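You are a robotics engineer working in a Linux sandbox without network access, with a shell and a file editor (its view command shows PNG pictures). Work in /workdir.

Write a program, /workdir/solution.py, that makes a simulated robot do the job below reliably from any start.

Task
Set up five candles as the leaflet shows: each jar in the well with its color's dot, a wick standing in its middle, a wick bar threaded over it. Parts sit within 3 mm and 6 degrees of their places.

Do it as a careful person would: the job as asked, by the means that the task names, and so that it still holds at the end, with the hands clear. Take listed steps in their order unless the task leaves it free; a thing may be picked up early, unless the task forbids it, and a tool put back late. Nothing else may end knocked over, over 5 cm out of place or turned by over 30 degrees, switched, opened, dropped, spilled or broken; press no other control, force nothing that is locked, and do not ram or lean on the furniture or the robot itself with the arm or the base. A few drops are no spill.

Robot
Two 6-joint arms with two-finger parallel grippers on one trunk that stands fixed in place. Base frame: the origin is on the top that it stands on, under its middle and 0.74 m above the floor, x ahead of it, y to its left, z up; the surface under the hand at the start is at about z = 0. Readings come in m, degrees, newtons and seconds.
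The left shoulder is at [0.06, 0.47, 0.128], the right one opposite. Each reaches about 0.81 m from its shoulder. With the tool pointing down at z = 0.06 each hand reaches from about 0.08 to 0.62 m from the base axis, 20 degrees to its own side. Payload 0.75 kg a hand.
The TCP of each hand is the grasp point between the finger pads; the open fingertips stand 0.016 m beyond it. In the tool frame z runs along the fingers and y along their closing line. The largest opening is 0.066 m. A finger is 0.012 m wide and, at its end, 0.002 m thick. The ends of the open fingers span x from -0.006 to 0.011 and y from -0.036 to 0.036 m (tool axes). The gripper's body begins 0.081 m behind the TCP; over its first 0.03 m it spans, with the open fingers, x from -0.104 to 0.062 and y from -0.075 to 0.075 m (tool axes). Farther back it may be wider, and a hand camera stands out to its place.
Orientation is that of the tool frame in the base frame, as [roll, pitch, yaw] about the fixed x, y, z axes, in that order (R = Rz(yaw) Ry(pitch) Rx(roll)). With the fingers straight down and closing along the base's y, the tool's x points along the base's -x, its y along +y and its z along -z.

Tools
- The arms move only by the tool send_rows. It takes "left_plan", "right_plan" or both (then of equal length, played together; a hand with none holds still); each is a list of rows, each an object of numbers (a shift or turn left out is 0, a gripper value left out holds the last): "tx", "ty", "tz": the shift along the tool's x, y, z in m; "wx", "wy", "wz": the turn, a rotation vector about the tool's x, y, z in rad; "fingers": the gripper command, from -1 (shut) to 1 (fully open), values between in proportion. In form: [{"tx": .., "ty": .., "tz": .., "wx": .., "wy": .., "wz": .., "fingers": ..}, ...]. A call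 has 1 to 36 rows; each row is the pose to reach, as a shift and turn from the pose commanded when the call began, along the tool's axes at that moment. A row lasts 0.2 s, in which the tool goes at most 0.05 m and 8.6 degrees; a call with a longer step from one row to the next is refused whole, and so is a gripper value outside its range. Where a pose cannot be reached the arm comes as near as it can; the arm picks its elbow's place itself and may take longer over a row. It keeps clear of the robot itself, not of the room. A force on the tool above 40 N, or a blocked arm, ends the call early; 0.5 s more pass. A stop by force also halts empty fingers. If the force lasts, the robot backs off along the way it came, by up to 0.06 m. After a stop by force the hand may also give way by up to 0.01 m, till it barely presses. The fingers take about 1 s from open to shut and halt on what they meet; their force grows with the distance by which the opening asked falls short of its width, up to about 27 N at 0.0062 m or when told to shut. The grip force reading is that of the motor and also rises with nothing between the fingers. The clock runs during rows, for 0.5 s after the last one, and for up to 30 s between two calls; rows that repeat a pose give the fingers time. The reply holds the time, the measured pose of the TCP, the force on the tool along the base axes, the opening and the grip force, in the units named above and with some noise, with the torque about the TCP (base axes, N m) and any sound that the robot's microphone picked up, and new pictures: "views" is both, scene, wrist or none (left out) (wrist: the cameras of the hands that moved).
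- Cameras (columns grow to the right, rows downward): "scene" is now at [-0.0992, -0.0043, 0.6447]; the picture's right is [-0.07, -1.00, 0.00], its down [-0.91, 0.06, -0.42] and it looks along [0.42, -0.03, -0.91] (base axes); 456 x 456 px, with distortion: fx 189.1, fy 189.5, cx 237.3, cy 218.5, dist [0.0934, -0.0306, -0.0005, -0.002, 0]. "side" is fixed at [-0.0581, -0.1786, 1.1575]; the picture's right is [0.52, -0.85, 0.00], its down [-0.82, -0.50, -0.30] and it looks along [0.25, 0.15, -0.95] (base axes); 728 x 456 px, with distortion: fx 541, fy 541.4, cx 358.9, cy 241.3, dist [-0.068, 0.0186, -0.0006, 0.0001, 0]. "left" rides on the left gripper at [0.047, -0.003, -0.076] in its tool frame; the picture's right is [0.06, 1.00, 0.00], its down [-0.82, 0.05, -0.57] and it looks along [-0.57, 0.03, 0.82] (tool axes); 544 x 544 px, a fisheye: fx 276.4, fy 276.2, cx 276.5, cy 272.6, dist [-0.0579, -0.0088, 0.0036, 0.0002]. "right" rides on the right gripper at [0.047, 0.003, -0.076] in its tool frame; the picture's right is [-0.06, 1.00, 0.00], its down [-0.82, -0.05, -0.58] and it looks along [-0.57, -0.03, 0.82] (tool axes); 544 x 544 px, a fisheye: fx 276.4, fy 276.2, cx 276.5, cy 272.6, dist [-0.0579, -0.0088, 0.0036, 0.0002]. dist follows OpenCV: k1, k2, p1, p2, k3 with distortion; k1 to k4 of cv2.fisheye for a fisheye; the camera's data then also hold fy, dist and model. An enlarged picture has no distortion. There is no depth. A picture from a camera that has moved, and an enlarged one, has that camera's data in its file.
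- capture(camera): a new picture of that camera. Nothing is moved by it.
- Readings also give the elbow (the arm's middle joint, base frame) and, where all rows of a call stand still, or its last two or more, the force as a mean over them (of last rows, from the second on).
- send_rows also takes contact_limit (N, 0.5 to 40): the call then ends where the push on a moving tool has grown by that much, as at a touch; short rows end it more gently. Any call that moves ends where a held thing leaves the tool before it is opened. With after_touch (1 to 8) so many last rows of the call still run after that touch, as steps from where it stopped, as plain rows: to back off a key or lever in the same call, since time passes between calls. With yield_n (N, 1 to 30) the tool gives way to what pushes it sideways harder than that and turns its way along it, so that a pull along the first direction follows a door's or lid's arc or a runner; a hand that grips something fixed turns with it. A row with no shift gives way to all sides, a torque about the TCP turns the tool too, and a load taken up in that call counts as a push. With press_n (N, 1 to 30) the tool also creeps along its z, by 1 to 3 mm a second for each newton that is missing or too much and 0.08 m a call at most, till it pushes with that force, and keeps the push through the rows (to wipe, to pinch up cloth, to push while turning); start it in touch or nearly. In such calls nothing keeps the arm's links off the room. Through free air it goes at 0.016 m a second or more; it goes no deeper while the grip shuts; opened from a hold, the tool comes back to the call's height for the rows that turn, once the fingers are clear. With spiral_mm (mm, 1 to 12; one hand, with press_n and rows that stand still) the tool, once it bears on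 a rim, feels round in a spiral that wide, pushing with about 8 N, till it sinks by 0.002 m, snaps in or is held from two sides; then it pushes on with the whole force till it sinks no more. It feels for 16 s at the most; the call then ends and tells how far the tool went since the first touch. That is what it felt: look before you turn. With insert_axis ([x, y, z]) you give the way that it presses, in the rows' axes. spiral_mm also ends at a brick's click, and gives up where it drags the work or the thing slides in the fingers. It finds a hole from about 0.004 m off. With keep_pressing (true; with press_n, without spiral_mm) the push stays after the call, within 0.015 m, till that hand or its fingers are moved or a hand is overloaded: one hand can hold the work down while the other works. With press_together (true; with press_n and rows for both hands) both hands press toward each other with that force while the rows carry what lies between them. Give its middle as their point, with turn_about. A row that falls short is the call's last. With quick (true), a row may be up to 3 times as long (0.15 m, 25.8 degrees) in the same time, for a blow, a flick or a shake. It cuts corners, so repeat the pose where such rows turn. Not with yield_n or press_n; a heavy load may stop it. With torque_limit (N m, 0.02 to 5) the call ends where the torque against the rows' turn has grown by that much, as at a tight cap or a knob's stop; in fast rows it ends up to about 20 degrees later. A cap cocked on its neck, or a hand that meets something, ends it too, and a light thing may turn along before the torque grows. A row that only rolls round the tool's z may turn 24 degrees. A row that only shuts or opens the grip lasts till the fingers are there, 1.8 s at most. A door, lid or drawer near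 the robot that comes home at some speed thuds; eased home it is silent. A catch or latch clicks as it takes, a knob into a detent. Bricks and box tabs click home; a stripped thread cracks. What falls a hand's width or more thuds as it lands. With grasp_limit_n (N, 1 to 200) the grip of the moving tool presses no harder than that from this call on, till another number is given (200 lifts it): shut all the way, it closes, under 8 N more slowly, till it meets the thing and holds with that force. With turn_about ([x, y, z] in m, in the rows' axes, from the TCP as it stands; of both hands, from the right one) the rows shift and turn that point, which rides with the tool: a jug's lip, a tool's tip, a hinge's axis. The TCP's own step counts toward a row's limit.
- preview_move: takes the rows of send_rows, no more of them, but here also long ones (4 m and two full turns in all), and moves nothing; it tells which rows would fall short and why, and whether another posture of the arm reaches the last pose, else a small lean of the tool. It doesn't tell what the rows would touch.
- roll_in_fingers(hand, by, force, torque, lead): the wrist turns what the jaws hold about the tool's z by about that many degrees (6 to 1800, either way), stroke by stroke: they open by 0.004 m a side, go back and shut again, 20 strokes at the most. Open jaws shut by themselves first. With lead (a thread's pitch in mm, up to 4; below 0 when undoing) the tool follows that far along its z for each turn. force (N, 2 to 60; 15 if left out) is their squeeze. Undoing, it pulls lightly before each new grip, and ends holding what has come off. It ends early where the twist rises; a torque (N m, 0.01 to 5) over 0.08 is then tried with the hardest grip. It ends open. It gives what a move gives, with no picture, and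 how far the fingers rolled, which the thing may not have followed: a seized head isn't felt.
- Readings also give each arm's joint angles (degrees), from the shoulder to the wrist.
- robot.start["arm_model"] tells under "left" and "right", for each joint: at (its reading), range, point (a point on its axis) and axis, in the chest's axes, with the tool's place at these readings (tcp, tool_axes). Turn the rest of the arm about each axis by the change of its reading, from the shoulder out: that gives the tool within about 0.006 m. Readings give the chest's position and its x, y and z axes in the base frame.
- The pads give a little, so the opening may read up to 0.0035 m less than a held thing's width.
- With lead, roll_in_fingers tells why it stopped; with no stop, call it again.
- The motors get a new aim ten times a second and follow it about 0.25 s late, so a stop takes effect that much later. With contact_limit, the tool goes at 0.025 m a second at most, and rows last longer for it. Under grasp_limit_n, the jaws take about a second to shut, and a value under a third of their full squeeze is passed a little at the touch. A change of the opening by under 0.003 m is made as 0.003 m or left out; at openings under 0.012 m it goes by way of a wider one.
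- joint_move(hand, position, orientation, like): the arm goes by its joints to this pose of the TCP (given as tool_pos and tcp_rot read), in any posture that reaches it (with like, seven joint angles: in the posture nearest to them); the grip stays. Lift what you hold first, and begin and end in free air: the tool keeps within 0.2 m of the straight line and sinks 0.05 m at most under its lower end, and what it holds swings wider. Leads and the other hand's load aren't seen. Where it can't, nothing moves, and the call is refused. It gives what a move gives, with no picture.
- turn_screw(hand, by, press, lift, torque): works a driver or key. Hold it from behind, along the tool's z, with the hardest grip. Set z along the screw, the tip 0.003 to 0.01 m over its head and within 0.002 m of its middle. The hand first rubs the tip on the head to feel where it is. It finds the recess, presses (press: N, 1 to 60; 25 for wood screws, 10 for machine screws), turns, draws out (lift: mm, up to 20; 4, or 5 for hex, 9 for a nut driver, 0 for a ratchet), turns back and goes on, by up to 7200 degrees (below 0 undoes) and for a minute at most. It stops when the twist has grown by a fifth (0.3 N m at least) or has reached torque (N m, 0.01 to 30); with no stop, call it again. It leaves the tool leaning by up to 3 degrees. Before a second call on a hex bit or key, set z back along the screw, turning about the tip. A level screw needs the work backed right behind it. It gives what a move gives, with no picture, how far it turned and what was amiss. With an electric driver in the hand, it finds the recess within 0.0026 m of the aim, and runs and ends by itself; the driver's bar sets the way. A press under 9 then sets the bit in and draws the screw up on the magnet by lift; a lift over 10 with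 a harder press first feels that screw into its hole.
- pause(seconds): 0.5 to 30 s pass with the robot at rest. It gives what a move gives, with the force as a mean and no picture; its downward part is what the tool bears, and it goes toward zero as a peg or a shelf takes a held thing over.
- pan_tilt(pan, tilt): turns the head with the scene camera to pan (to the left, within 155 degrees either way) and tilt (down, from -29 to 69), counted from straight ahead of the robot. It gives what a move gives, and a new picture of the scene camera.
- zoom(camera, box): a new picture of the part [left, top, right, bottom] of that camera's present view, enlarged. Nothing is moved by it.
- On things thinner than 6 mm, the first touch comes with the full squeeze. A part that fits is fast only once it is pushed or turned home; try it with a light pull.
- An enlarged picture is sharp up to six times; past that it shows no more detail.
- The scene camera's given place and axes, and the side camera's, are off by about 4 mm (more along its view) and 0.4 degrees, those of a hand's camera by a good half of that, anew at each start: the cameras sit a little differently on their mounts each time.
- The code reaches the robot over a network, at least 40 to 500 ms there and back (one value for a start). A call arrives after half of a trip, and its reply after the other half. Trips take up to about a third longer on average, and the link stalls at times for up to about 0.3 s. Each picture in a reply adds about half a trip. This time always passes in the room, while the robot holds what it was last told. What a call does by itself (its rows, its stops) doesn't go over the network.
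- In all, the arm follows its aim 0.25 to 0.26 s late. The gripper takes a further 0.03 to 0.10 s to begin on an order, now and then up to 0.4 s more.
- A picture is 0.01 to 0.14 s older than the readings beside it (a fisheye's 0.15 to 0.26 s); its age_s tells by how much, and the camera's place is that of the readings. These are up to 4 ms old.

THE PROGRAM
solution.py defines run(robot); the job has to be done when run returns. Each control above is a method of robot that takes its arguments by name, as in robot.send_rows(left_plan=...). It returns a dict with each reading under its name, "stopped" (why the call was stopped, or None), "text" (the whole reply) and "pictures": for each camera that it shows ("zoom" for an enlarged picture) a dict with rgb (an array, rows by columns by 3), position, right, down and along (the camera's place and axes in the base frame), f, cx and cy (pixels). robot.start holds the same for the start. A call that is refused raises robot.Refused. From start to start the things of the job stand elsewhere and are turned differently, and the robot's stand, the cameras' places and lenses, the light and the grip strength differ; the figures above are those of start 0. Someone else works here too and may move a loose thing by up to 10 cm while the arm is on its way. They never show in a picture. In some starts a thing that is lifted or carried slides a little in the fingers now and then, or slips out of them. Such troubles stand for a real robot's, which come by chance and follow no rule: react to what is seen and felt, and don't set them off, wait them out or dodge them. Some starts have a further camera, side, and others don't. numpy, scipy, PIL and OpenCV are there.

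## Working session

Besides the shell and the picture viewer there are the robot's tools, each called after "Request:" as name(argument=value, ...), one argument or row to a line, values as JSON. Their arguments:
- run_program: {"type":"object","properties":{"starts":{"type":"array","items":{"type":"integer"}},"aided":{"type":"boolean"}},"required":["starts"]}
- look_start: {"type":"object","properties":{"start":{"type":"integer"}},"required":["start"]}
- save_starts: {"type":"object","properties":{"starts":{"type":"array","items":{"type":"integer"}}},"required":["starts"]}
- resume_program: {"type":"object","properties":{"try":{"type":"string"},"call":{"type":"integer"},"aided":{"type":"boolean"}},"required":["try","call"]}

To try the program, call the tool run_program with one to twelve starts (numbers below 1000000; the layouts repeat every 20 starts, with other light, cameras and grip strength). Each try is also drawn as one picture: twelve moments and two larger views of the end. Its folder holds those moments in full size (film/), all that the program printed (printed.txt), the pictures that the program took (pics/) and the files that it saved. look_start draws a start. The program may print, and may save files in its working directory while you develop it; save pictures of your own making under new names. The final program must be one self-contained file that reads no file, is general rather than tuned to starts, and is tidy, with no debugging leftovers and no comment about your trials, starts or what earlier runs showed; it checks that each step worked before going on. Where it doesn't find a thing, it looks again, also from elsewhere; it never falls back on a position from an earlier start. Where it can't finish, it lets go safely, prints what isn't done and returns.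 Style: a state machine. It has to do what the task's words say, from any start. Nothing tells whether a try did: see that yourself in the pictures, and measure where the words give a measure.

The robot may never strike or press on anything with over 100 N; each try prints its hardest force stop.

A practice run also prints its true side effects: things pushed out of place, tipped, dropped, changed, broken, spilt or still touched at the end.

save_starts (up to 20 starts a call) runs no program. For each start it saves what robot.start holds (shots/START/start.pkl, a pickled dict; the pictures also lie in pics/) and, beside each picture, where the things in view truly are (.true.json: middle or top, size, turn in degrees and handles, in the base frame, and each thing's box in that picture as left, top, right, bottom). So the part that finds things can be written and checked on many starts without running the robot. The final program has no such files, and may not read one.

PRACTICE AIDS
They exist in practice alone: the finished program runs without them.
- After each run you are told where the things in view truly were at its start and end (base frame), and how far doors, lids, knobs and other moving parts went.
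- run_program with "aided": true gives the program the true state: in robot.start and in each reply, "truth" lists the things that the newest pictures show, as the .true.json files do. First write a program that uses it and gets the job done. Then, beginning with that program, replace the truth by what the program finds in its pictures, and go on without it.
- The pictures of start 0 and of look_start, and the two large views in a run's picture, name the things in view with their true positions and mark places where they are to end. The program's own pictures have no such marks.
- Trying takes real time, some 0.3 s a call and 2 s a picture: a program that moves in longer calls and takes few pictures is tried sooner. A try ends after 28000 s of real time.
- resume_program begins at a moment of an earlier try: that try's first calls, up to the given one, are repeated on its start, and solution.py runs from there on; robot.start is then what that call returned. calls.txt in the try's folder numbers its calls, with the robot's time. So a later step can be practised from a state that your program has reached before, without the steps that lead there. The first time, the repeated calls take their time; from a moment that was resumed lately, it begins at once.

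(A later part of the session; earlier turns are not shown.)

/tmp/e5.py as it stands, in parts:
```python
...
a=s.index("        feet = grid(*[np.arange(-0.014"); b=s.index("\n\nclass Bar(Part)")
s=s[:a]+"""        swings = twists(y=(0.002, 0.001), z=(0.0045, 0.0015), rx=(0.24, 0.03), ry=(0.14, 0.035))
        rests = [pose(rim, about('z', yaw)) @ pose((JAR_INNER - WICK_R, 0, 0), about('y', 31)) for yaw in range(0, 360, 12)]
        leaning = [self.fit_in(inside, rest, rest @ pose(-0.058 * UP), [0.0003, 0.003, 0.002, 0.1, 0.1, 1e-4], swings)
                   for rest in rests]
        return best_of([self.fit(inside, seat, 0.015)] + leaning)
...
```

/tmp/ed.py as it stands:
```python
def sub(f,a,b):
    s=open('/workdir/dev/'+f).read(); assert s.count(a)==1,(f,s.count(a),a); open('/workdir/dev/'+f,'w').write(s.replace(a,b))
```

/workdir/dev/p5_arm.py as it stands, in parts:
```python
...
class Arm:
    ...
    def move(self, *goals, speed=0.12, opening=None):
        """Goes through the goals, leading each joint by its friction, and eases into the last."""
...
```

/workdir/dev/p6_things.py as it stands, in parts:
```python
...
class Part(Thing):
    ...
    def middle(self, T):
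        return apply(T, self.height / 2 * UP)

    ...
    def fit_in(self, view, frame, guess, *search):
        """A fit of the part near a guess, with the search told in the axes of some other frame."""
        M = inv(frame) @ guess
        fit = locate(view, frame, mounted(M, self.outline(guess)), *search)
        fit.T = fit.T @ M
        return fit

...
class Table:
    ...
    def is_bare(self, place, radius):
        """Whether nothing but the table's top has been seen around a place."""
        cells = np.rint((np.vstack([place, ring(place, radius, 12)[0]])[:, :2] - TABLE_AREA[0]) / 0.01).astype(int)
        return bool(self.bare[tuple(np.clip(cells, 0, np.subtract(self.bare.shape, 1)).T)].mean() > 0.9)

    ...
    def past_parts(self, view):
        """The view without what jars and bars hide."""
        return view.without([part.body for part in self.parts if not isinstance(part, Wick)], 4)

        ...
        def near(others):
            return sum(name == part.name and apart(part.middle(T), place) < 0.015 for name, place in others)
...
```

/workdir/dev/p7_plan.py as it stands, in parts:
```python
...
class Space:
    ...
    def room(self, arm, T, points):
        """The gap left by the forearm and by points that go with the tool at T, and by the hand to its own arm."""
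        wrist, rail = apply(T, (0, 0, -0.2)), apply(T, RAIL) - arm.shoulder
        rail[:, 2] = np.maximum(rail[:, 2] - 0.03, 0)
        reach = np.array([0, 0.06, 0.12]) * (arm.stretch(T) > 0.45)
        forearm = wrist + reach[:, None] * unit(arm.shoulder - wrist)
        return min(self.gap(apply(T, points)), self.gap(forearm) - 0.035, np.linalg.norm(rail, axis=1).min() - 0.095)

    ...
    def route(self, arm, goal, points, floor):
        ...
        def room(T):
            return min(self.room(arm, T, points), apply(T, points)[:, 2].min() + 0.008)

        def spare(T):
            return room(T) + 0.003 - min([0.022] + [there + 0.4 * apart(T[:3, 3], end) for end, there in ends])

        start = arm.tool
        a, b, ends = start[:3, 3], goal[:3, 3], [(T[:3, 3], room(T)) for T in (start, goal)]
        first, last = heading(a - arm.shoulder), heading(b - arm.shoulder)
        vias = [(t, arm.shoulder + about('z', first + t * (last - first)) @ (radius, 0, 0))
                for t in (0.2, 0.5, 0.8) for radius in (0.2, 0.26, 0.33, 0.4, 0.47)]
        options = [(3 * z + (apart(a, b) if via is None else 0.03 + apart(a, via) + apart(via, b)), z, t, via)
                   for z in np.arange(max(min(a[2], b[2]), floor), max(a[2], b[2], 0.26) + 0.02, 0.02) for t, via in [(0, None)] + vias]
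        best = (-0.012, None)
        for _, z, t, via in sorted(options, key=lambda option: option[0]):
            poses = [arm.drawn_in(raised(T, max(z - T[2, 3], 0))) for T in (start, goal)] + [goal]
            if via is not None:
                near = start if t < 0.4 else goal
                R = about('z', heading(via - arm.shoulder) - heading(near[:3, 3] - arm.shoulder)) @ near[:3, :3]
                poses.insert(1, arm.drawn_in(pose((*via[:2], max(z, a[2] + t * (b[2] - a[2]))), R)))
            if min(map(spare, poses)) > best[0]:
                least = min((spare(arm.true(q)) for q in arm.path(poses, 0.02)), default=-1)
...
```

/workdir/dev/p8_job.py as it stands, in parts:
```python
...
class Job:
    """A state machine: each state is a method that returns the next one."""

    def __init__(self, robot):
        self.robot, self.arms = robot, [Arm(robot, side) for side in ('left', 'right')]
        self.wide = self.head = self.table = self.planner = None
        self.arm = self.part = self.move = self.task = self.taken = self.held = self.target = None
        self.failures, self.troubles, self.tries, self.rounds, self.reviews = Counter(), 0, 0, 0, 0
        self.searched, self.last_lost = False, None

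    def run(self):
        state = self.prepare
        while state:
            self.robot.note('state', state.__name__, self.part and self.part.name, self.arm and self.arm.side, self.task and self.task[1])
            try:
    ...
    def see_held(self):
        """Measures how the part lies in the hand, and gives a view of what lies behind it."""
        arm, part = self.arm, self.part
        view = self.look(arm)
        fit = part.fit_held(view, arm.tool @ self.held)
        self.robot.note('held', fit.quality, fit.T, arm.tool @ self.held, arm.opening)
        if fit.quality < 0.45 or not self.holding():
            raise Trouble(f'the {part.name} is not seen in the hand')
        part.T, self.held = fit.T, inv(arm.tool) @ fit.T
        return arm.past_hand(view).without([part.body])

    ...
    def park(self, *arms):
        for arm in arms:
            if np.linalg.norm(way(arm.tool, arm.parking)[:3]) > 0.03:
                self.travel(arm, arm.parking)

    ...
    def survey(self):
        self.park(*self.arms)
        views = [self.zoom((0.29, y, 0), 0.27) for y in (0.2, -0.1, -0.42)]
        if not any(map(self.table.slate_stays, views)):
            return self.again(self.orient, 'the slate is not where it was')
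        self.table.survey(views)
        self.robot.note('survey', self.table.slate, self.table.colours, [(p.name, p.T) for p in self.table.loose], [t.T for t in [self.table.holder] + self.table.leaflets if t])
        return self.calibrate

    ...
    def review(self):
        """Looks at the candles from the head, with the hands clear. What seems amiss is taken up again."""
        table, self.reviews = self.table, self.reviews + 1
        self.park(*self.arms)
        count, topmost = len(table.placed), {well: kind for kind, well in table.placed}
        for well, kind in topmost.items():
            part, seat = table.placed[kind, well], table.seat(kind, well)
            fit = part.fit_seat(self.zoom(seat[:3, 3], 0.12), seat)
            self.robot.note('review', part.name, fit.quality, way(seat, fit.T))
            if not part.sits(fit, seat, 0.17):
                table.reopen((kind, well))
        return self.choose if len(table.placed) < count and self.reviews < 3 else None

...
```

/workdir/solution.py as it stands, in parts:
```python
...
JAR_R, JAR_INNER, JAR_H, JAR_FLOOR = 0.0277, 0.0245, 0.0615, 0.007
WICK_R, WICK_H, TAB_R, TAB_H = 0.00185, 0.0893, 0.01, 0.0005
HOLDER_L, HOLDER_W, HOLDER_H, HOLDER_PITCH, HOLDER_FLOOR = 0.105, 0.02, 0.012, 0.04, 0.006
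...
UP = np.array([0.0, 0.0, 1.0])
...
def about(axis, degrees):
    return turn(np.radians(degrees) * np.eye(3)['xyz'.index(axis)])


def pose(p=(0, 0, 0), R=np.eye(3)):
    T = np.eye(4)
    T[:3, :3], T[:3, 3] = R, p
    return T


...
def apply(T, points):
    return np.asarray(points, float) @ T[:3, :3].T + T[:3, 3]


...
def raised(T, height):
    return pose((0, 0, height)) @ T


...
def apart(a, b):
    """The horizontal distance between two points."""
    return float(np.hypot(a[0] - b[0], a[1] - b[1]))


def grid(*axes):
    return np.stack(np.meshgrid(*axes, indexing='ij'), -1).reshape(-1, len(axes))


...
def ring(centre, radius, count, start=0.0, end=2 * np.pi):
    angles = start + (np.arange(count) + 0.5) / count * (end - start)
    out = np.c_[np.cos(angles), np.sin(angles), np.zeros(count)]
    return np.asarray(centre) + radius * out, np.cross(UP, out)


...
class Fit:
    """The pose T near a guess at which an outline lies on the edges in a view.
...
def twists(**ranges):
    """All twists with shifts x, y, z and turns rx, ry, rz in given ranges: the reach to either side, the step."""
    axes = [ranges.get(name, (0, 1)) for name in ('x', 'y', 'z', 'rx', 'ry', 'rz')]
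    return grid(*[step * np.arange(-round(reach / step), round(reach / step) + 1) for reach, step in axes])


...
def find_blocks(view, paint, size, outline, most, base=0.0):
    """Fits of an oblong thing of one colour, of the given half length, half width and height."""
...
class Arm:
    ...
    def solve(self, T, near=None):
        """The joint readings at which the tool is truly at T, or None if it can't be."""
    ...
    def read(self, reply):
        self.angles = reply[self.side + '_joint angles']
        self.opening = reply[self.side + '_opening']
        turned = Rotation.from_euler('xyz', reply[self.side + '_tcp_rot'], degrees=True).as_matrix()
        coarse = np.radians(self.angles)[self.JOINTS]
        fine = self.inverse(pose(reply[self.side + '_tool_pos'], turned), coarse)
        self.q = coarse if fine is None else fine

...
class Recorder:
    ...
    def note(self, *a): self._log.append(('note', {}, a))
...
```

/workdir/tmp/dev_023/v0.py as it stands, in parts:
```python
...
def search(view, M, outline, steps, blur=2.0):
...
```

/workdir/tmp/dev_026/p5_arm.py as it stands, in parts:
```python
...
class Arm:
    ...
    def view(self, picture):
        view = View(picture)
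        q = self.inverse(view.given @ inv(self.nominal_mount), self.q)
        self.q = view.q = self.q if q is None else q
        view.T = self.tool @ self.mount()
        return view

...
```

View /workdir/tmp/v.png

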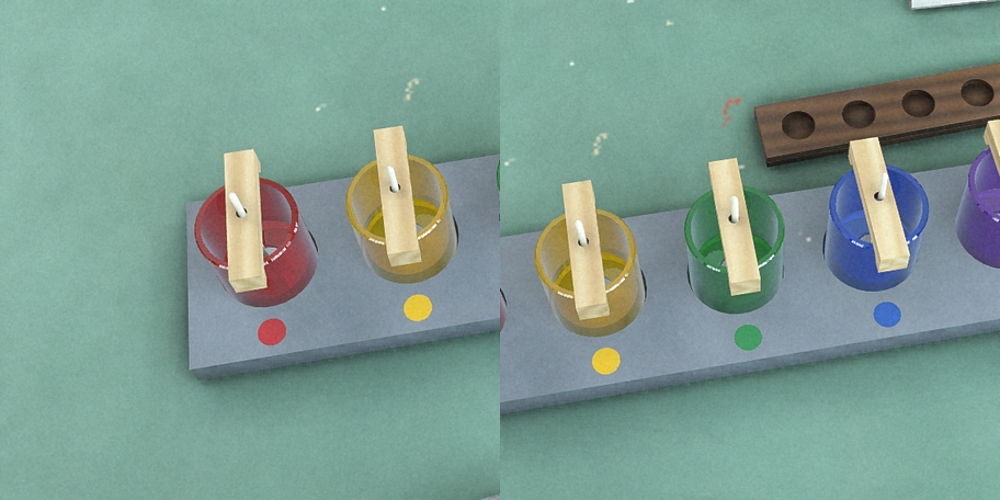

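```bash
cd /tmp && cat ed.py && python3 - <<'E'
from ed import sub
sub('p8_job.py',"""        table, self.reviews = self.table, self.reviews + 1
        self.park(*self.arms)
        count, topmost""","""        self.park(*self.arms)
        if not self.handled or self.reviews == 3:
            return None
        table, self.handled, self.reviews = self.table, False, self.reviews + 1
        count, topmost""")
sub('p8_job.py',"return self.choose if len(table.placed) < count and self.reviews < 3 else None","return self.choose if len(table.placed) < count else None")
sub('p8_job.py',"self.searched, self.last_lost = False, None\n\n    def run","self.searched, self.last_lost, self.handled = False, None, False\n\n    def run")
sub('p8_job.py',"""        arm, part = self.arm, self.part
        grasp = part.T @ self.move.grasp
""","""        arm, part, self.handled = self.arm, self.part, True
        grasp = part.T @ self.move.grasp
""")
E
cd /workdir/tmp; cat b13.py; python3 b13.py 2>&1 | tail -40; cd ..; cat runs/*/printed.txt | grep -E '^[a-z_]+: ' | sed -E 's/(red|yellow|green|blue|purple) //' | sort | uniq -c | sort -rn | head -40
```

```text
def sub(f,a,b):
    s=open('/workdir/dev/'+f).read(); assert s.count(a)==1,(f,s.count(a),a); open('/workdir/dev/'+f,'w').write(s.replace(a,b))
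from show import *
tot=0
for run in sorted(glob.glob('/workdir/runs/02[0-8]*')):
    try: log=pickle.load(open(run+'/log.pkl','rb'))
    except Exception: continue
    tot+=1; c=0; takes=0; ev=[]; pend=None
    for n,k,r in log[1:]:
        if n=='note':
            if r[0]=='state': st=r; takes+=r[1]=='lift'
            continue
        c+=1
        if isinstance(r,dict):
            if 'left the tool' in (r.get('stopped') or ''):
                p=r[st[3]+'_tool_pos']; pend=[c,takes,st[1],st[2],[int(x*1000) for x in p]]; ev.append(pend)
            elif pend and r.get('truth') and r['pictures']:
                t=[t for t in r['truth'] if t['name'].startswith(pend[3].split()[0])]
                if t: pend.append(([int(x*1000) for x in t[0]['centre']],t[0]['tilt'])); pend=None
    if ev: print(run.split('/')[-1],*ev,sep='\n   ')
print(tot)
020_start4
   [141, 0, 'carry', 'purple jar', [254, 110, 91]]
023_start21
   [481, 0, 'carry', 'purple jar', [151, -138, 97], ([116, -54, 31], 0)]
023_start25
   [213, 0, 'carry', 'purple jar', [304, 44, 146], ([323, -15, 28], 90)]
023_start29
   [253, 0, 'carry', 'purple jar', [330, 292, 88], ([318, 365, 31], 0)]
025_start30
   [178, 6, 'carry', 'purple jar', [195, 4, 143], ([197, 3, 31], 0)]
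028_start48
   [46, 1, 'carry', 'red jar', [239, -307, 94], ([247, -351, 31], 0)]
   [95, 3, 'carry', 'yellow jar', [296, -288, 91], ([315, -354, 31], 0)]
   [212, 7, 'carry', 'purple jar', [147, 126, 99], ([-22, 248, 28], 90)]
41
     22 thread_bar: the wick does not stand in its place
     10 right_opening: 0.066
      9 insert_wick: the wick does not come to the middle of its jar
      8 take: out of reach
      8 choose: no way
      8 choose: no part
      7 right_grip_force: 0.1
      7 lift: the jar is not seen in the hand
      7 check: the jar is not in its place
      6 carry: no place for the bar
      6 approach: jar not found
      5 right_grip_force: 0.0
      5 lift: the bar is not seen in the hand
      4 thread_bar: test
      4 right_opening: 0.0659
      4 check: no wick stands out of the bar
      3 left_opening: 0.066
      3 check: the bar is not in its place
      3 carry: stopped in row 5 (right hand): the held thing left the tool; the commanded pose is now the measuone
      2 take: the fingers have not shut on the wick
      2 take: jar not found
      2 right_grip_force: 0.2
      2 left_tcp_rot: [179.5, -0.5, 179.8]
      2 left_grip_force: 0.1
      2 left_elbow: [0.1301, 0.3848, 0.4131]
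      2 insert_wick: out of reach
      2 insert_jar: the jar does not go into its well
      2 insert_jar: out of reach
      2 check: the wick is not in its place
      2 carry: stopped in row 9 (left hand): the held thing left the tool; the commanded pose is now the measuone
      1 ue: [0.14, -0.28, 0.04]
      1 torque: [0.01, 0.09, 0.0]
      1 thread_bar: the bar is not seen in the hand
      1 take: stopped in row 7 (left hand): the force on the tool passed its limit at 46 N (the readings are from after the stop); the commanded pose is now the measuone
      1 take: stopped in row 5 (left hand): the force on the tool passed its limit at 43 N (the readings are from after the stop); the commanded pose is now the measuone
      1 take: jar not gripped
      1 t_torque: [0.09, -0.23, 0.04]
      1 t: 3.5
      1 t: 2.0
      1 seat_bar: the bar does not sit on its jar
```

```bash
cd /workdir && cat > dev/final.sh <<'E'
#!/bin/sh
cd /workdir/dev; cat p[1-9]_*.py | grep -v 'self.robot.note(' | python3 -c "import sys; print(sys.stdin.read().rstrip())" > ../solution.py; python3 -m py_compile ../solution.py
E
sh dev/final.sh; awk 'length>120 {print FILENAME": "FNR": "length": "$0}' solution.py; python3 - <<'E'
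import ast,re,collections
src=open('/workdir/solution.py').read(); t=ast.parse(src)
names=collections.Counter(re.findall(r'[A-Za-z_]\w*',src))
defs=[n.name for n in ast.walk(t) if isinstance(n,(ast.FunctionDef,ast.ClassDef))]
defs+=[x.id for n in t.body if isinstance(n,ast.Assign) for tg in n.targets for x in ast.walk(tg) if isinstance(x,ast.Name)]
defs+=[x.attr for x in ast.walk(t) if isinstance(x,ast.Attribute) and isinstance(x.ctx,ast.Store)]
print('once:',sorted({d for d in defs if names[d]<2}))
loads={x.attr for x in ast.walk(t) if isinstance(x,ast.Attribute) and isinstance(x.ctx,ast.Load)}
print('attr never read:',{x.attr for x in ast.walk(t) if isinstance(x,ast.Attribute) and isinstance(x.ctx,ast.Store)}-loads)
for f in ast.walk(t):
    if isinstance(f,ast.FunctionDef):
        st={x.id for x in ast.walk(f) if isinstance(x,ast.Name) and isinstance(x.ctx,ast.Store)}|{a.arg for a in f.args.args}
        ld={x.id for x in ast.walk(f) if isinstance(x,ast.Name) and isinstance(x.ctx,ast.Load)}
        u=st-ld-{'_','self'}
        if u: print(f.name,u)
E
```

```text
solution.py: 862: 124:         return apply(self.T, grid(np.linspace(-0.95, 0.95, 20) * length, np.linspace(-0.7, 0.7, 5) * width, [0.7 * height]))
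solution.py: 946: 121:         far = self.fit_in(view, frame, guess, np.multiply(self.play, (6, 1, 6, 1, 10, 1)), slides, 8, 2, (6, 4, 3, 2, 2))
solution.py: 998: 121:     points = np.vstack([ring((0, 0, 0), TAB_R, 12)[0]] + [ring(z * UP, WICK_R, 4)[0] for z in np.linspace(0, WICK_H, 7)])
solution.py: 1011: 124:         rests = [pose(rim, about('z', yaw)) @ pose((JAR_INNER - WICK_R, 0, 0), about('y', 31)) for yaw in range(0, 360, 12)]
solution.py: 1113: 124:         fit = Fit(self.past_parts(view), self.slate, slate_outline, [0.002, 0.002, 0.001, 0.002, 0.002, 0.01], (4, 3, 2, 2))
solution.py: 1125: 131:         fits = [fit for view in views for fit in find_blocks(view, 'dark wood', (HOLDER_L, HOLDER_W, HOLDER_H), holder_outline, 1)]
solution.py: 1138: 127:                 for fit in sorted((fit for view in views for fit in search(view, sought, fallen)), key=lambda fit: -fit.merit):
solution.py: 1148: 123:         return not near((other.name, other.middle(other.T)) for other in self.parts) and (certain or near(self.doubts) < 2)
solution.py: 1237: 121:             if stretch < 0.588 and twisted < 165 and lift < 0.008 and heights[points[:, 2] < -0.05].min() + lift > 0.022:
solution.py: 1247: 131:                 if self.room(arm, back, points) > 0.01 and all(arm.solve(T) is not None for T in (tool, raised(tool, rise), back)):
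solution.py: 1265: 136:                    for z in np.arange(max(min(a[2], b[2]), floor), max(a[2], b[2], 0.26) + 0.02, 0.02) for t, via in [(0, None)] + vias]
solution.py: 1317: 123:         places = [(place, min(room, 0.04)) for place, room in places if room > 0.015 and self.table.is_bare(place, radius)]
solution.py: 1434: 127:             turns = twists(rx=(limit, 0.0105), ry=(limit, 0.0105), rz=(limit, 0.035))[:, 3:] @ view.T[:3, :3].T @ slate[:3, :3]
solution.py: 1608: 130:                 for swing, tilt, height, shift in ((0, 15, 0.29, 0), (-45, 0, 0.25, 0), (45, 10, 0.25, 0.08), (0, 25, 0.23, 0.2)):
once: []
attr never read: set()
outline {'T'}
outline {'T'}
bar_fits {'bar'}
```

```bash
cd /tmp && python3 - <<'E'
from ed import sub
f='p6_things.py'
sub(f,"""        return apply(self.T, grid(np.linspace(-0.95, 0.95, 20) * length, np.linspace(-0.7, 0.7, 5) * width, [0.7 * height]))
""","""        shares = grid(np.linspace(-0.95, 0.95, 20), np.linspace(-0.7, 0.7, 5), [0.7])
        return apply(self.T, shares * (length, width, height))
""")
sub(f,"""        far = self.fit_in(view, frame, guess, np.multiply(self.play, (6, 1, 6, 1, 10, 1)), slides, 8, 2, (6, 4, 3, 2, 2))
""","""        play = np.multiply(self.play, (6, 1, 6, 1, 10, 1))
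        far = self.fit_in(view, frame, guess, play, slides, 8, 2, (6, 4, 3, 2, 2))
""")
sub(f,"""    points = np.vstack([ring((0, 0, 0), TAB_R, 12)[0]] + [ring(z * UP, WICK_R, 4)[0] for z in np.linspace(0, WICK_H, 7)])
""","""    points = np.vstack([ring((0, 0, 0), TAB_R, 12)[0]]
                       + [ring(z * UP, WICK_R, 4)[0] for z in np.linspace(0, WICK_H, 7)])
""")
sub(f,"""        rests = [pose(rim, about('z', yaw)) @ pose((JAR_INNER - WICK_R, 0, 0), about('y', 31)) for yaw in range(0, 360, 12)]
""","""        rests = [pose(rim, about('z', yaw)) @ pose((JAR_INNER - WICK_R, 0, 0), about('y', 31))
                 for yaw in range(0, 360, 12)]
""")
sub(f,"""        fit = Fit(self.past_parts(view), self.slate, slate_outline, [0.002, 0.002, 0.001, 0.002, 0.002, 0.01], (4, 3, 2, 2))
""","""        spread = [0.002, 0.002, 0.001, 0.002, 0.002, 0.01]
        fit = Fit(self.past_parts(view), self.slate, slate_outline, spread, (4, 3, 2, 2))
""")
sub(f,"""        fits = [fit for view in views for fit in find_blocks(view, 'dark wood', (HOLDER_L, HOLDER_W, HOLDER_H), holder_outline, 1)]
""","""        size = (HOLDER_L, HOLDER_W, HOLDER_H)
        fits = [fit for view in views for fit in find_blocks(view, 'dark wood', size, holder_outline, 1)]
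""")
sub(f,"""                for fit in sorted((fit for view in views for fit in search(view, sought, fallen)), key=lambda fit: -fit.merit):
""","""                fits = [fit for view in views for fit in search(view, sought, fallen)]
                for fit in sorted(fits, key=lambda fit: -fit.merit):
""")
sub(f,"""        return not near((other.name, other.middle(other.T)) for other in self.parts) and (certain or near(self.doubts) < 2)
""","""
        known = [(other.name, other.middle(other.T)) for other in self.parts]
        return not near(known) and (certain or near(self.doubts) < 2)
""")
f='p7_plan.py'
sub(f,"""            if stretch < 0.588 and twisted < 165 and lift < 0.008 and heights[points[:, 2] < -0.05].min() + lift > 0.022:
""","""            body_height = heights[points[:, 2] < -0.05].min() + lift
            if stretch < 0.588 and twisted < 165 and lift < 0.008 and body_height > 0.022:
""")
sub(f,"""                if self.room(arm, back, points) > 0.01 and all(arm.solve(T) is not None for T in (tool, raised(tool, rise), back)):
""","""                stations = (tool, raised(tool, rise), back)
                if self.room(arm, back, points) > 0.01 and all(arm.solve(T) is not None for T in stations):
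""")
sub(f,"""        options = [(3 * z + (apart(a, b) if via is None else 0.03 + apart(a, via) + apart(via, b)), z, t, via)
                   for z in np.arange(max(min(a[2], b[2]), floor), max(a[2], b[2], 0.26) + 0.02, 0.02) for t, via in [(0, None)] + vias]
""","""        heights = np.arange(max(min(a[2], b[2]), floor), max(a[2], b[2], 0.26) + 0.02, 0.02)
        options = [(3 * z + (apart(a, b) if via is None else 0.03 + apart(a, via) + apart(via, b)), z, t, via)
                   for z in heights for t, via in [(0, None)] + vias]
""")
sub(f,"""        places = [(place, min(room, 0.04)) for place, room in places if room > 0.015 and self.table.is_bare(place, radius)]
""","""        places = [(place, min(room, 0.04)) for place, room in places
                  if room > 0.015 and self.table.is_bare(place, radius)]
""")
f='p8_job.py'
sub(f,"""            turns = twists(rx=(limit, 0.0105), ry=(limit, 0.0105), rz=(limit, 0.035))[:, 3:] @ view.T[:3, :3].T @ slate[:3, :3]
""","""            turns = twists(rx=(limit, 0.0105), ry=(limit, 0.0105), rz=(limit, 0.035))[:, 3:]
            turns = turns @ view.T[:3, :3].T @ slate[:3, :3]
""")
sub(f,"""                for swing, tilt, height, shift in ((0, 15, 0.29, 0), (-45, 0, 0.25, 0), (45, 10, 0.25, 0.08), (0, 25, 0.23, 0.2)):
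""","""                for swing, tilt, height, shift in self.SLATE_STANDS:
""")
sub(f,'''returns the next one."""

''','''returns the next one."""

    # For each look of a hand at the slate: the swing, the tilt, the height, and the shift along the slate.
    SLATE_STANDS = ((0, 15, 0.29, 0), (-45, 0, 0.25, 0), (45, 10, 0.25, 0.08), (0, 25, 0.23, 0.2))

''')
E
cd /workdir; sh dev/final.sh; awk 'length>120' solution.py; sh dev/build.sh
```

```text
(no output)
```

Request:
run_program(
  starts=[68,69,70,71,72,73,74,75,77,80],
)

```text
start 68: the program ran to its end; ended at 925 s after 506 calls; force stops 0; side effects: none; picture: runs/037_start68/film.png
truly, at the start (base frame, m): red candle jar middle [0.215, -0.502, 0.031], turned -80.0 degrees; waxed wick middle [0.358, -0.194, 0.051], turned -86.0 degrees; wick bar middle [0.369, -0.006, 0.008], turned -168.0 degrees; yellow candle jar middle [0.341, -0.448, 0.031], turned -153.0 degrees; waxed wick middle [0.361, -0.234, 0.051], turned -86.0 degrees; wick bar middle [0.396, 0.224, 0.008], turned -87.0 degrees; green candle jar middle [0.068, 0.137, 0.031], turned 37.0 degrees; waxed wick middle [0.364, -0.274, 0.051], turned -86.0 degrees; wick bar middle [0.319, -0.115, 0.008], turned -59.0 degrees; blue candle jar middle [0.324, 0.101, 0.031], turned 120.0 degrees; waxed wick middle [0.367, -0.314, 0.051], turned -86.0 degrees; wick bar middle [0.309, -0.047, 0.008], turned -178.0 degrees; purple candle jar middle [0.224, 0.234, 0.031], turned 158.0 degrees; waxed wick middle [0.37, -0.354, 0.051], turned -86.0 degrees; wick bar middle [0.474, 0.086, 0.008], turned 39.0 degrees; pouring slate middle [0.204, -0.1, 0.009], turned -90.0 degrees
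truly, at the end (base frame, m): red candle jar middle [0.21, 0.065, 0.04], turned 10.0 degrees; waxed wick middle [0.209, -0.018, 0.061], turned -89.0 degrees; wick bar middle [0.209, -0.1, 0.074], turned -180.0 degrees; yellow candle jar middle [0.21, -0.017, 0.04], turned -78.0 degrees; waxed wick middle [0.21, -0.1, 0.061], turned -89.0 degrees; wick bar middle [0.21, 0.064, 0.074], turned 0.0 degrees; green candle jar middle [0.211, -0.101, 0.04], turned 52.0 degrees; waxed wick middle [0.21, -0.181, 0.061], turned -104.0 degrees; wick bar middle [0.209, -0.017, 0.074], turned -180.0 degrees; blue candle jar middle [0.21, -0.181, 0.04], turned 120.0 degrees; waxed wick middle [0.21, -0.264, 0.061], turned -60.0 degrees; wick bar middle [0.21, -0.182, 0.074], turned -180.0 degrees; purple candle jar middle [0.21, -0.264, 0.04], turned -156.0 degrees; waxed wick middle [0.21, 0.064, 0.061], turned -75.0 degrees; wick bar middle [0.211, -0.264, 0.074], turned 180.0 degrees; red mosaic tile middle [0.207, 0.5, 0.008], turned -65.0 degrees
All five candles are set up.

start 69: the program ran to its end; ended at 790 s after 510 calls; force stops 0; side effects: none; picture: runs/037_start69/film.png
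truly, at the start (base frame, m): red candle jar middle [0.271, -0.512, 0.031], turned -11.0 degrees; waxed wick middle [0.312, -0.134, 0.051], turned -95.0 degrees; wick bar middle [0.44, -0.062, 0.008], turned 23.0 degrees; yellow candle jar middle [0.298, -0.392, 0.031], turned 129.0 degrees; waxed wick middle [0.309, -0.174, 0.051], turned -95.0 degrees; wick bar middle [0.342, 0.14, 0.008], turned -146.0 degrees; green candle jar middle [0.126, 0.272, 0.031], turned -57.0 degrees; waxed wick middle [0.305, -0.214, 0.051], turned -95.0 degrees; wick bar middle [0.484, 0.032, 0.008], turned -116.0 degrees; blue candle jar middle [0.366, 0.24, 0.031], turned 124.0 degrees; waxed wick middle [0.302, -0.254, 0.051], turned -95.0 degrees; wick bar middle [0.315, 0.029, 0.008], turned 171.0 degrees; purple candle jar middle [0.316, 0.392, 0.031], turned -170.0 degrees; waxed wick middle [0.299, -0.294, 0.051], turned -95.0 degrees; wick bar middle [0.322, -0.068, 0.008], turned -158.0 degrees; wick holder middle [0.305, -0.214, 0.006], turned -95.0 degrees
truly, at the end (base frame, m): red candle jar middle [0.21, 0.115, 0.04], turned 79.0 degrees; waxed wick middle [0.209, -0.051, 0.061], turned -89.0 degrees; wick bar middle [0.209, -0.132, 0.074], turned 0.0 degrees; yellow candle jar middle [0.21, 0.033, 0.04], turned 174.0 degrees; waxed wick middle [0.21, -0.132, 0.061], turned -105.0 degrees; wick bar middle [0.21, 0.032, 0.074], turned 180.0 degrees; green candle jar middle [0.21, -0.051, 0.04], turned -57.0 degrees; waxed wick middle [0.21, -0.214, 0.061], turned -75.0 degrees; wick bar middle [0.209, -0.213, 0.074], turned -180.0 degrees; blue candle jar middle [0.211, -0.132, 0.04], turned 81.0 degrees; waxed wick middle [0.21, 0.033, 0.061], turned -76.0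 degrees; wick bar middle [0.211, 0.114, 0.074], turned 180.0 degrees; purple candle jar middle [0.211, -0.214, 0.04], turned -169.0 degrees; waxed wick middle [0.21, 0.114, 0.061], turned -78.0 degrees; wick bar middle [0.209, -0.051, 0.074], turned -180.0 degrees; red mosaic tile middle [0.207, 0.55, 0.008], turned -65.0 degrees
All five candles are set up.

start 70: the program ran to its end; ended at 918 s after 547 calls; force stops 0; side effects: none; picture: runs/037_start70/film.png
truly, at the start (base frame, m): red candle jar middle [0.401, -0.625, 0.031], turned -115.0 degrees; waxed wick middle [0.374, -0.383, 0.051], turned -100.0 degrees; wick bar middle [0.266, 0.087, 0.008], turned 121.0 degrees; yellow candle jar middle [0.198, -0.617, 0.031], turned -53.0 degrees; waxed wick middle [0.367, -0.422, 0.051], turned -100.0 degrees; wick bar middle [0.522, -0.065, 0.008], turned 16.0 degrees; green candle jar middle [0.212, -0.033, 0.031], turned -108.0 degrees; waxed wick middle [0.36, -0.461, 0.051], turned -100.0 degrees; wick bar middle [0.456, 0.002, 0.008], turned -48.0 degrees; blue candle jar middle [0.324, -0.041, 0.031], turned -98.0 degrees; waxed wick middle [0.353, -0.501, 0.051], turned -100.0 degrees; wick bar middle [0.499, -0.225, 0.008], turned 96.0 degrees; purple candle jar middle [0.297, 0.181, 0.031], turned -40.0 degrees; waxed wick middle [0.346, -0.54, 0.051], turned -100.0 degrees; wick bar middle [0.41, -0.237, 0.008], turned 40.0 degrees; purple mosaic tile middle [0.374, 0.408, 0.008], turned 110.0 degrees
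truly, at the end (base frame, m): red candle jar middle [0.261, -0.135, 0.04], turned -10.0 degrees; waxed wick middle [0.26, -0.136, 0.061], turned -104.0 degrees; wick bar middle [0.26, -0.383, 0.074], turned 0.0 degrees; yellow candle jar middle [0.26, -0.217, 0.04], turned 51.0 degrees; waxed wick middle [0.26, -0.299, 0.061], turned -120.0 degrees; wick bar middle [0.259, -0.299, 0.074], turned 0.0 degrees; green candle jar middle [0.26, -0.299, 0.04], turned -124.0 degrees; waxed wick middle [0.259, -0.382, 0.061], turned -120.0 degrees; wick bar middle [0.261, -0.465, 0.074], turned -180.0 degrees; blue candle jar middle [0.259, -0.382, 0.04], turned -100.0 degrees; waxed wick middle [0.259, -0.465, 0.061], turned -89.0 degrees; wick bar middle [0.261, -0.217, 0.074], turned 180.0 degrees; purple candle jar middle [0.26, -0.464, 0.04], turned 170.0 degrees; waxed wick middle [0.261, -0.218, 0.061], turned 16.0 degrees; wick bar middle [0.26, -0.136, 0.074], turned 0.0 degrees; blue mosaic tile middle [0.26, 0.4, 0.008], turned -10.0 degrees
insert_wick: the wick does not come to the middle of its jar
All five candles are set up.

start 71: the program ran to its end; ended at 907 s after 545 calls; force stops 0; side effects: none; picture: runs/037_start71/film.png
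truly, at the start (base frame, m): red candle jar middle [0.259, -0.5, 0.031], turned -47.0 degrees; waxed wick middle [0.365, -0.265, 0.051], turned -89.0 degrees; wick bar middle [0.518, 0.078, 0.008], turned 23.0 degrees; yellow candle jar middle [0.321, -0.625, 0.031], turned 64.0 degrees; waxed wick middle [0.365, -0.305, 0.051], turned -89.0 degrees; wick bar middle [0.436, -0.123, 0.008], turned 148.0 degrees; green candle jar middle [0.22, 0.094, 0.031], turned 111.0 degrees; waxed wick middle [0.366, -0.345, 0.051], turned -89.0 degrees; wick bar middle [0.359, -0.091, 0.008], turned 78.0 degrees; blue candle jar middle [0.316, 0.079, 0.031], turned -64.0 degrees; waxed wick middle [0.367, -0.385, 0.051], turned -89.0 degrees; wick bar middle [0.528, -0.085, 0.008], turned -149.0 degrees; purple candle jar middle [0.267, 0.241, 0.031], turned 169.0 degrees; waxed wick middle [0.368, -0.425, 0.051], turned -89.0 degrees; wick bar middle [0.469, -0.212, 0.008], turned -23.0 degrees; purple mosaic tile middle [0.374, 0.508, 0.008], turned 110.0 degrees
truly, at the end (base frame, m): red candle jar middle [0.26, -0.035, 0.04], turned 27.0 degrees; waxed wick middle [0.261, -0.036, 0.061], turned -105.0 degrees; wick bar middle [0.261, -0.364, 0.074], turned -180.0 degrees; yellow candle jar middle [0.26, -0.118, 0.04], turned 156.0 degrees; waxed wick middle [0.26, -0.118, 0.061], turned -104.0 degrees; wick bar middle [0.261, -0.118, 0.074], turned 180.0 degrees; green candle jar middle [0.26, -0.199, 0.04], turned 96.0 degrees; waxed wick middle [0.26, -0.199, 0.061], turned -90.0 degrees; wick bar middle [0.261, -0.036, 0.074], turned 0.0 degrees; blue candle jar middle [0.26, -0.282, 0.04], turned -65.0 degrees; waxed wick middle [0.26, -0.282, 0.061], turned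 -104.0 degrees; wick bar middle [0.261, -0.199, 0.074], turned -180.0 degrees; purple candle jar middle [0.261, -0.364, 0.04], turned 98.0 degrees; waxed wick middle [0.261, -0.364, 0.061], turned -59.0 degrees; wick bar middle [0.261, -0.282, 0.074], turned 180.0 degrees; blue mosaic tile middle [0.26, 0.5, 0.008], turned -10.0 degrees
lift: the blue jar has slid in the fingers
All five candles are set up.

start 72: the program ran to its end; ended at 962 s after 541 calls; force stops 0; side effects: none; picture: runs/037_start72/film.png
truly, at the start (base frame, m): red candle jar middle [0.356, -0.431, 0.031], turned -41.0 degrees; waxed wick middle [0.348, -0.167, 0.051], turned -85.0 degrees; wick bar middle [0.386, 0.1, 0.008], turned 10.0 degrees; yellow candle jar middle [0.212, -0.561, 0.031], turned -36.0 degrees; waxed wick middle [0.352, -0.207, 0.051], turned -85.0 degrees; wick bar middle [0.478, 0.034, 0.008], turned -174.0 degrees; green candle jar middle [0.145, 0.13, 0.031], turned -85.0 degrees; waxed wick middle [0.356, -0.247, 0.051], turned -85.0 degrees; wick bar middle [0.426, -0.097, 0.008], turned 32.0 degrees; blue candle jar middle [0.365, 0.21, 0.031], turned -66.0 degrees; waxed wick middle [0.36, -0.287, 0.051], turned -85.0 degrees; wick bar middle [0.478, -0.016, 0.008], turned 21.0 degrees; purple candle jar middle [0.398, 0.365, 0.031], turned 87.0 degrees; waxed wick middle [0.363, -0.326, 0.051], turned -85.0 degrees; wick bar middle [0.555, 0.109, 0.008], turned -60.0 degrees; wick holder middle [0.356, -0.247, 0.006], turned -85.0 degrees
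truly, at the end (base frame, m): red candle jar middle [0.26, 0.064, 0.04], turned 30.0 degrees; waxed wick middle [0.26, -0.017, 0.061], turned -105.0 degrees; wick bar middle [0.262, 0.065, 0.074], turned 0.0 degrees; yellow candle jar middle [0.26, -0.017, 0.04], turned 53.0 degrees; waxed wick middle [0.26, -0.099, 0.061], turned -104.0 degrees; wick bar middle [0.26, -0.263, 0.074], turned 0.0 degrees; green candle jar middle [0.26, -0.099, 0.04], turned -100.0 degrees; waxed wick middle [0.26, -0.182, 0.061], turned -104.0 degrees; wick bar middle [0.261, -0.017, 0.074], turned 0.0 degrees; blue candle jar middle [0.26, -0.182, 0.04], turned -91.0 degrees; waxed wick middle [0.259, -0.264, 0.061], turned -75.0 degrees; wick bar middle [0.259, -0.099, 0.074], turned 0.0 degrees; purple candle jar middle [0.26, -0.264, 0.04], turned -17.0 degrees; waxed wick middle [0.26, 0.064, 0.061], turned -76.0 degrees; wick bar middle [0.261, -0.182, 0.074], turned 180.0 degrees; red mosaic tile middle [0.257, 0.5, 0.008], turned -65.0 degrees
All five candles are set up.

start 73: the program ran to its end; ended at 2162 s after 1176 calls; force stops 0; side effects: none; picture: runs/037_start73/film.png
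truly, at the start (base frame, m): red candle jar middle [0.169, -0.37, 0.031], turned -140.0 degrees; waxed wick middle [0.358, -0.151, 0.051], turned -92.0 degrees; wick bar middle [0.485, 0.072, 0.008], turned -107.0 degrees; yellow candle jar middle [0.405, -0.48, 0.031], turned -13.0 degrees; waxed wick middle [0.357, -0.191, 0.051], turned -92.0 degrees; wick bar middle [0.463, -0.166, 0.008], turned -66.0 degrees; green candle jar middle [0.119, 0.139, 0.031], turned -58.0 degrees; waxed wick middle [0.355, -0.231, 0.051], turned -92.0 degrees; wick bar middle [0.328, 0.213, 0.008], turned -175.0 degrees; blue candle jar middle [0.525, 0.253, 0.031], turned -111.0 degrees; waxed wick middle [0.354, -0.271, 0.051], turned -92.0 degrees; wick bar middle [0.414, -0.023, 0.008], turned 173.0 degrees; purple candle jar middle [0.245, 0.32, 0.031], turned 109.0 degrees; waxed wick middle [0.352, -0.311, 0.051], turned -92.0 degrees; wick bar middle [0.41, 0.179, 0.008], turned 121.0 degrees; leaflet middle [0.607, -0.415, 0.133], turned -90.0 degrees
truly, at the end (base frame, m): red candle jar middle [0.261, 0.064, 0.04], turned 141.0 degrees; waxed wick middle [0.26, -0.017, 0.061], turned -104.0 degrees; wick bar middle [0.262, -0.264, 0.074], turned -180.0 degrees; yellow candle jar middle [0.26, -0.017, 0.04], turned 47.0 degrees; waxed wick middle [0.261, -0.1, 0.061], turned -103.0 degrees; wick bar middle [0.261, 0.064, 0.079], turned 0.0 degrees; green candle jar middle [0.261, -0.1, 0.04], turned -89.0 degrees; waxed wick middle [0.261, -0.181, 0.061], turned -103.0 degrees; wick bar middle [0.26, -0.101, 0.074], turned 0.0 degrees; blue candle jar middle [0.26, -0.181, 0.04], turned 174.0 degrees; waxed wick middle [0.26, -0.264, 0.061], turned -74.0 degrees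; wick bar middle [0.259, -0.017, 0.074], turned 180.0 degrees; purple candle jar middle [0.261, -0.264, 0.04], turned 48.0 degrees; waxed wick middle [0.261, 0.064, 0.061], turned 112.0 degrees; wick bar middle [0.26, -0.182, 0.074], turned 0.0 degrees; red mosaic tile middle [0.257, 0.5, 0.008], turned -65.0 degrees
thread_bar: the wick does not stand in its place
thread_bar: the wick does not stand in its place
thread_bar: the wick does not stand in its place
thread_bar: the wick does not stand in its place
check: no wick stands out of the bar
take: the fingers have not shut on the bar
take: the fingers have not shut on the bar
thread_bar: the wick does not stand in its place
take: the fingers have not shut on the wick
thread_bar: the wick does not go through the bar
check: the bar is not in its place
Not done, counted from the left: bar 1

start 74: the program ran to its end; ended at 853 s after 516 calls; force stops 0; side effects: none; picture: runs/037_start74/film.png
truly, at the start (base frame, m): red candle jar middle [0.255, -0.567, 0.031], turned 92.0 degrees; waxed wick middle [0.347, -0.254, 0.051], turned -102.0 degrees; wick bar middle [0.374, 0.212, 0.008], turned -141.0 degrees; yellow candle jar middle [0.226, -0.479, 0.031], turned 160.0 degrees; waxed wick middle [0.339, -0.293, 0.051], turned -102.0 degrees; wick bar middle [0.429, -0.178, 0.008], turned -30.0 degrees; green candle jar middle [0.276, 0.144, 0.031], turned -49.0 degrees; waxed wick middle [0.331, -0.332, 0.051], turned -102.0 degrees; wick bar middle [0.393, 0.133, 0.008], turned -36.0 degrees; blue candle jar middle [0.314, -0.028, 0.031], turned -113.0 degrees; waxed wick middle [0.323, -0.371, 0.051], turned -102.0 degrees; wick bar middle [0.327, -0.1, 0.008], turned -4.0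 degrees; purple candle jar middle [0.157, 0.286, 0.031], turned 7.0 degrees; waxed wick middle [0.315, -0.41, 0.051], turned -102.0 degrees; wick bar middle [0.419, -0.011, 0.008], turned -92.0 degrees; white mosaic tile middle [0.31, 0.45, 0.008], turned -105.0 degrees
truly, at the end (base frame, m): red candle jar middle [0.21, 0.015, 0.04], turned -145.0 degrees; waxed wick middle [0.21, -0.068, 0.061], turned -90.0 degrees; wick bar middle [0.209, -0.313, 0.074], turned 0.0 degrees; yellow candle jar middle [0.211, -0.067, 0.04], turned -124.0 degrees; waxed wick middle [0.21, -0.15, 0.061], turned -104.0 degrees; wick bar middle [0.21, -0.149, 0.074], turned 0.0 degrees; green candle jar middle [0.21, -0.149, 0.04], turned -64.0 degrees; waxed wick middle [0.209, -0.232, 0.061], turned -103.0 degrees; wick bar middle [0.211, 0.013, 0.074], turned 0.0 degrees; blue candle jar middle [0.21, -0.231, 0.04], turned -112.0 degrees; waxed wick middle [0.21, -0.313, 0.061], turned -74.0 degrees; wick bar middle [0.209, -0.068, 0.074], turned 0.0 degrees; purple candle jar middle [0.211, -0.313, 0.04], turned -7.0 degrees; waxed wick middle [0.21, 0.014, 0.061], turned -76.0 degrees; wick bar middle [0.21, -0.231, 0.074], turned 180.0 degrees; blue mosaic tile middle [0.21, 0.55, 0.008], turned -10.0 degrees
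All five candles are set up.

start 75: the program ran to its end; ended at 995 s after 561 calls; force stops 0; side effects: none; picture: runs/037_start75/film.png
truly, at the start (base frame, m): red candle jar middle [0.42, -0.541, 0.031], turned 44.0 degrees; waxed wick middle [0.414, -0.208, 0.051], turned -107.0 degrees; wick bar middle [0.461, 0.183, 0.008], turned -61.0 degrees; yellow candle jar middle [0.323, -0.472, 0.031], turned -17.0 degrees; waxed wick middle [0.403, -0.246, 0.051], turned -107.0 degrees; wick bar middle [0.443, 0.028, 0.008], turned -154.0 degrees; green candle jar middle [0.368, 0.302, 0.031], turned 116.0 degrees; waxed wick middle [0.391, -0.284, 0.051], turned -107.0 degrees; wick bar middle [0.415, 0.107, 0.008], turned 21.0 degrees; blue candle jar middle [0.337, 0.186, 0.031], turned -113.0 degrees; waxed wick middle [0.379, -0.323, 0.051], turned -107.0 degrees; wick bar middle [0.395, -0.044, 0.008], turned -17.0 degrees; purple candle jar middle [0.127, 0.228, 0.031], turned -49.0 degrees; waxed wick middle [0.368, -0.361, 0.051], turned -107.0 degrees; wick bar middle [0.399, -0.129, 0.008], turned -148.0 degrees; wick holder middle [0.391, -0.284, 0.006], turned -107.0 degrees
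truly, at the end (base frame, m): red candle jar middle [0.26, 0.065, 0.04], turned 134.0 degrees; waxed wick middle [0.26, -0.018, 0.061], turned -104.0 degrees; wick bar middle [0.261, 0.064, 0.074], turned 0.0 degrees; yellow candle jar middle [0.26, -0.017, 0.04], turned 43.0 degrees; waxed wick middle [0.26, -0.101, 0.061], turned -105.0 degrees; wick bar middle [0.26, -0.181, 0.074], turned -180.0 degrees; green candle jar middle [0.26, -0.101, 0.04], turned 71.0 degrees; waxed wick middle [0.261, -0.182, 0.061], turned -104.0 degrees; wick bar middle [0.259, -0.263, 0.074], turned -180.0 degrees; blue candle jar middle [0.261, -0.181, 0.04], turned -162.0 degrees; waxed wick middle [0.26, -0.264, 0.061], turned -90.0 degrees; wick bar middle [0.259, -0.1, 0.074], turned 0.0 degrees; purple candle jar middle [0.26, -0.263, 0.04], turned -52.0 degrees; waxed wick middle [0.26, 0.064, 0.061], turned -77.0 degrees; wick bar middle [0.26, -0.018, 0.074], turned 180.0 degrees; red mosaic tile middle [0.257, 0.5, 0.008], turned -65.0 degrees
carry: stopped in row 6 (right hand): the held thing left the tool; the commanded pose is now the measured one
carry: stopped in row 9 (right hand): the held thing left the tool; the commanded pose is now the measured one
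All five candles are set up.

start 77: the program ran to its end; ended at 886 s after 507 calls; force stops 0; side effects: none; picture: runs/037_start77/film.png
truly, at the start (base frame, m): red candle jar middle [0.392, -0.522, 0.031], turned -73.0 degrees; waxed wick middle [0.384, -0.254, 0.051], turned -75.0 degrees; wick bar middle [0.368, 0.043, 0.008], turned 92.0 degrees; yellow candle jar middle [0.199, -0.438, 0.031], turned -53.0 degrees; waxed wick middle [0.394, -0.292, 0.051], turned -75.0 degrees; wick bar middle [0.504, 0.036, 0.008], turned 20.0 degrees; green candle jar middle [0.256, 0.172, 0.031], turned 2.0 degrees; waxed wick middle [0.405, -0.331, 0.051], turned -75.0 degrees; wick bar middle [0.418, -0.054, 0.008], turned 6.0 degrees; blue candle jar middle [0.121, 0.028, 0.031], turned -73.0 degrees; waxed wick middle [0.415, -0.369, 0.051], turned -75.0 degrees; wick bar middle [0.399, -0.102, 0.008], turned 4.0 degrees; purple candle jar middle [0.342, 0.26, 0.031], turned 43.0 degrees; waxed wick middle [0.426, -0.408, 0.051], turned -75.0 degrees; wick bar middle [0.434, -0.16, 0.008], turned -155.0 degrees; leaflet middle [0.581, -0.453, 0.133], turned -90.0 degrees
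truly, at the end (base frame, m): red candle jar middle [0.261, 0.014, 0.04], turned 2.0 degrees; waxed wick middle [0.261, 0.014, 0.061], turned -105.0 degrees; wick bar middle [0.26, 0.014, 0.074], turned -180.0 degrees; yellow candle jar middle [0.26, -0.067, 0.04], turned -8.0 degrees; waxed wick middle [0.261, -0.066, 0.061], turned -91.0 degrees; wick bar middle [0.26, -0.313, 0.074], turned 0.0 degrees; green candle jar middle [0.261, -0.149, 0.04], turned -14.0 degrees; waxed wick middle [0.26, -0.232, 0.061], turned -105.0 degrees; wick bar middle [0.259, -0.232, 0.074], turned 0.0 degrees; blue candle jar middle [0.26, -0.232, 0.04], turned -74.0 degrees; waxed wick middle [0.26, -0.313, 0.061], turned -89.0 degrees; wick bar middle [0.261, -0.15, 0.074], turned 0.0 degrees; purple candle jar middle [0.261, -0.314, 0.04], turned -32.0 degrees; waxed wick middle [0.26, -0.15, 0.061], turned 31.0 degrees; wick bar middle [0.261, -0.067, 0.074], turned -180.0 degrees; blue mosaic tile middle [0.26, 0.55, 0.008], turned -10.0 degrees
All five candles are set up.

start 80: the program ran to its end; ended at 964 s after 509 calls; force stops 0; side effects: none; picture: runs/037_start80/film.png
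truly, at the start (base frame, m): red candle jar middle [0.394, -0.389, 0.031], turned 82.0 degrees; waxed wick middle [0.314, -0.097, 0.051], turned -86.0 degrees; wick bar middle [0.412, -0.128, 0.008], turned -133.0 degrees; yellow candle jar middle [0.334, -0.512, 0.031], turned 169.0 degrees; waxed wick middle [0.317, -0.137, 0.051], turned -86.0 degrees; wick bar middle [0.022, 0.228, 0.008], turned 32.0 degrees; green candle jar middle [0.16, 0.364, 0.031], turned -16.0 degrees; waxed wick middle [0.32, -0.177, 0.051], turned -86.0 degrees; wick bar middle [0.304, 0.117, 0.008], turned 100.0 degrees; blue candle jar middle [0.253, 0.213, 0.031], turned -61.0 degrees; waxed wick middle [0.323, -0.216, 0.051], turned -86.0 degrees; wick bar middle [0.379, 0.242, 0.008], turned 27.0 degrees; purple candle jar middle [0.437, 0.342, 0.031], turned 29.0 degrees; waxed wick middle [0.326, -0.256, 0.051], turned -86.0 degrees; wick bar middle [0.403, 0.029, 0.008], turned -59.0 degrees; leaflet middle [0.553, -0.418, 0.133], turned -92.0 degrees
truly, at the end (base frame, m): red candle jar middle [0.21, 0.115, 0.04], turned 142.0 degrees; waxed wick middle [0.21, 0.115, 0.061], turned -76.0 degrees; wick bar middle [0.21, -0.05, 0.074], turned -180.0 degrees; yellow candle jar middle [0.21, 0.033, 0.04], turned -101.0 degrees; waxed wick middle [0.21, -0.051, 0.061], turned -89.0 degrees; wick bar middle [0.211, 0.114, 0.074], turned 180.0 degrees; green candle jar middle [0.21, -0.051, 0.04], turned -46.0 degrees; waxed wick middle [0.21, -0.132, 0.061], turned -104.0 degrees; wick bar middle [0.21, -0.214, 0.074], turned 0.0 degrees; blue candle jar middle [0.21, -0.133, 0.04], turned -76.0 degrees; waxed wick middle [0.211, -0.214, 0.061], turned -75.0 degrees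; wick bar middle [0.21, -0.132, 0.074], turned 180.0 degrees; purple candle jar middle [0.211, -0.213, 0.04], turned -18.0 degrees; waxed wick middle [0.21, 0.032, 0.061], turned -76.0 degrees; wick bar middle [0.209, 0.032, 0.074], turned 0.0 degrees; red mosaic tile middle [0.207, 0.55, 0.008], turned -65.0 degrees
All five candles are set up.
```

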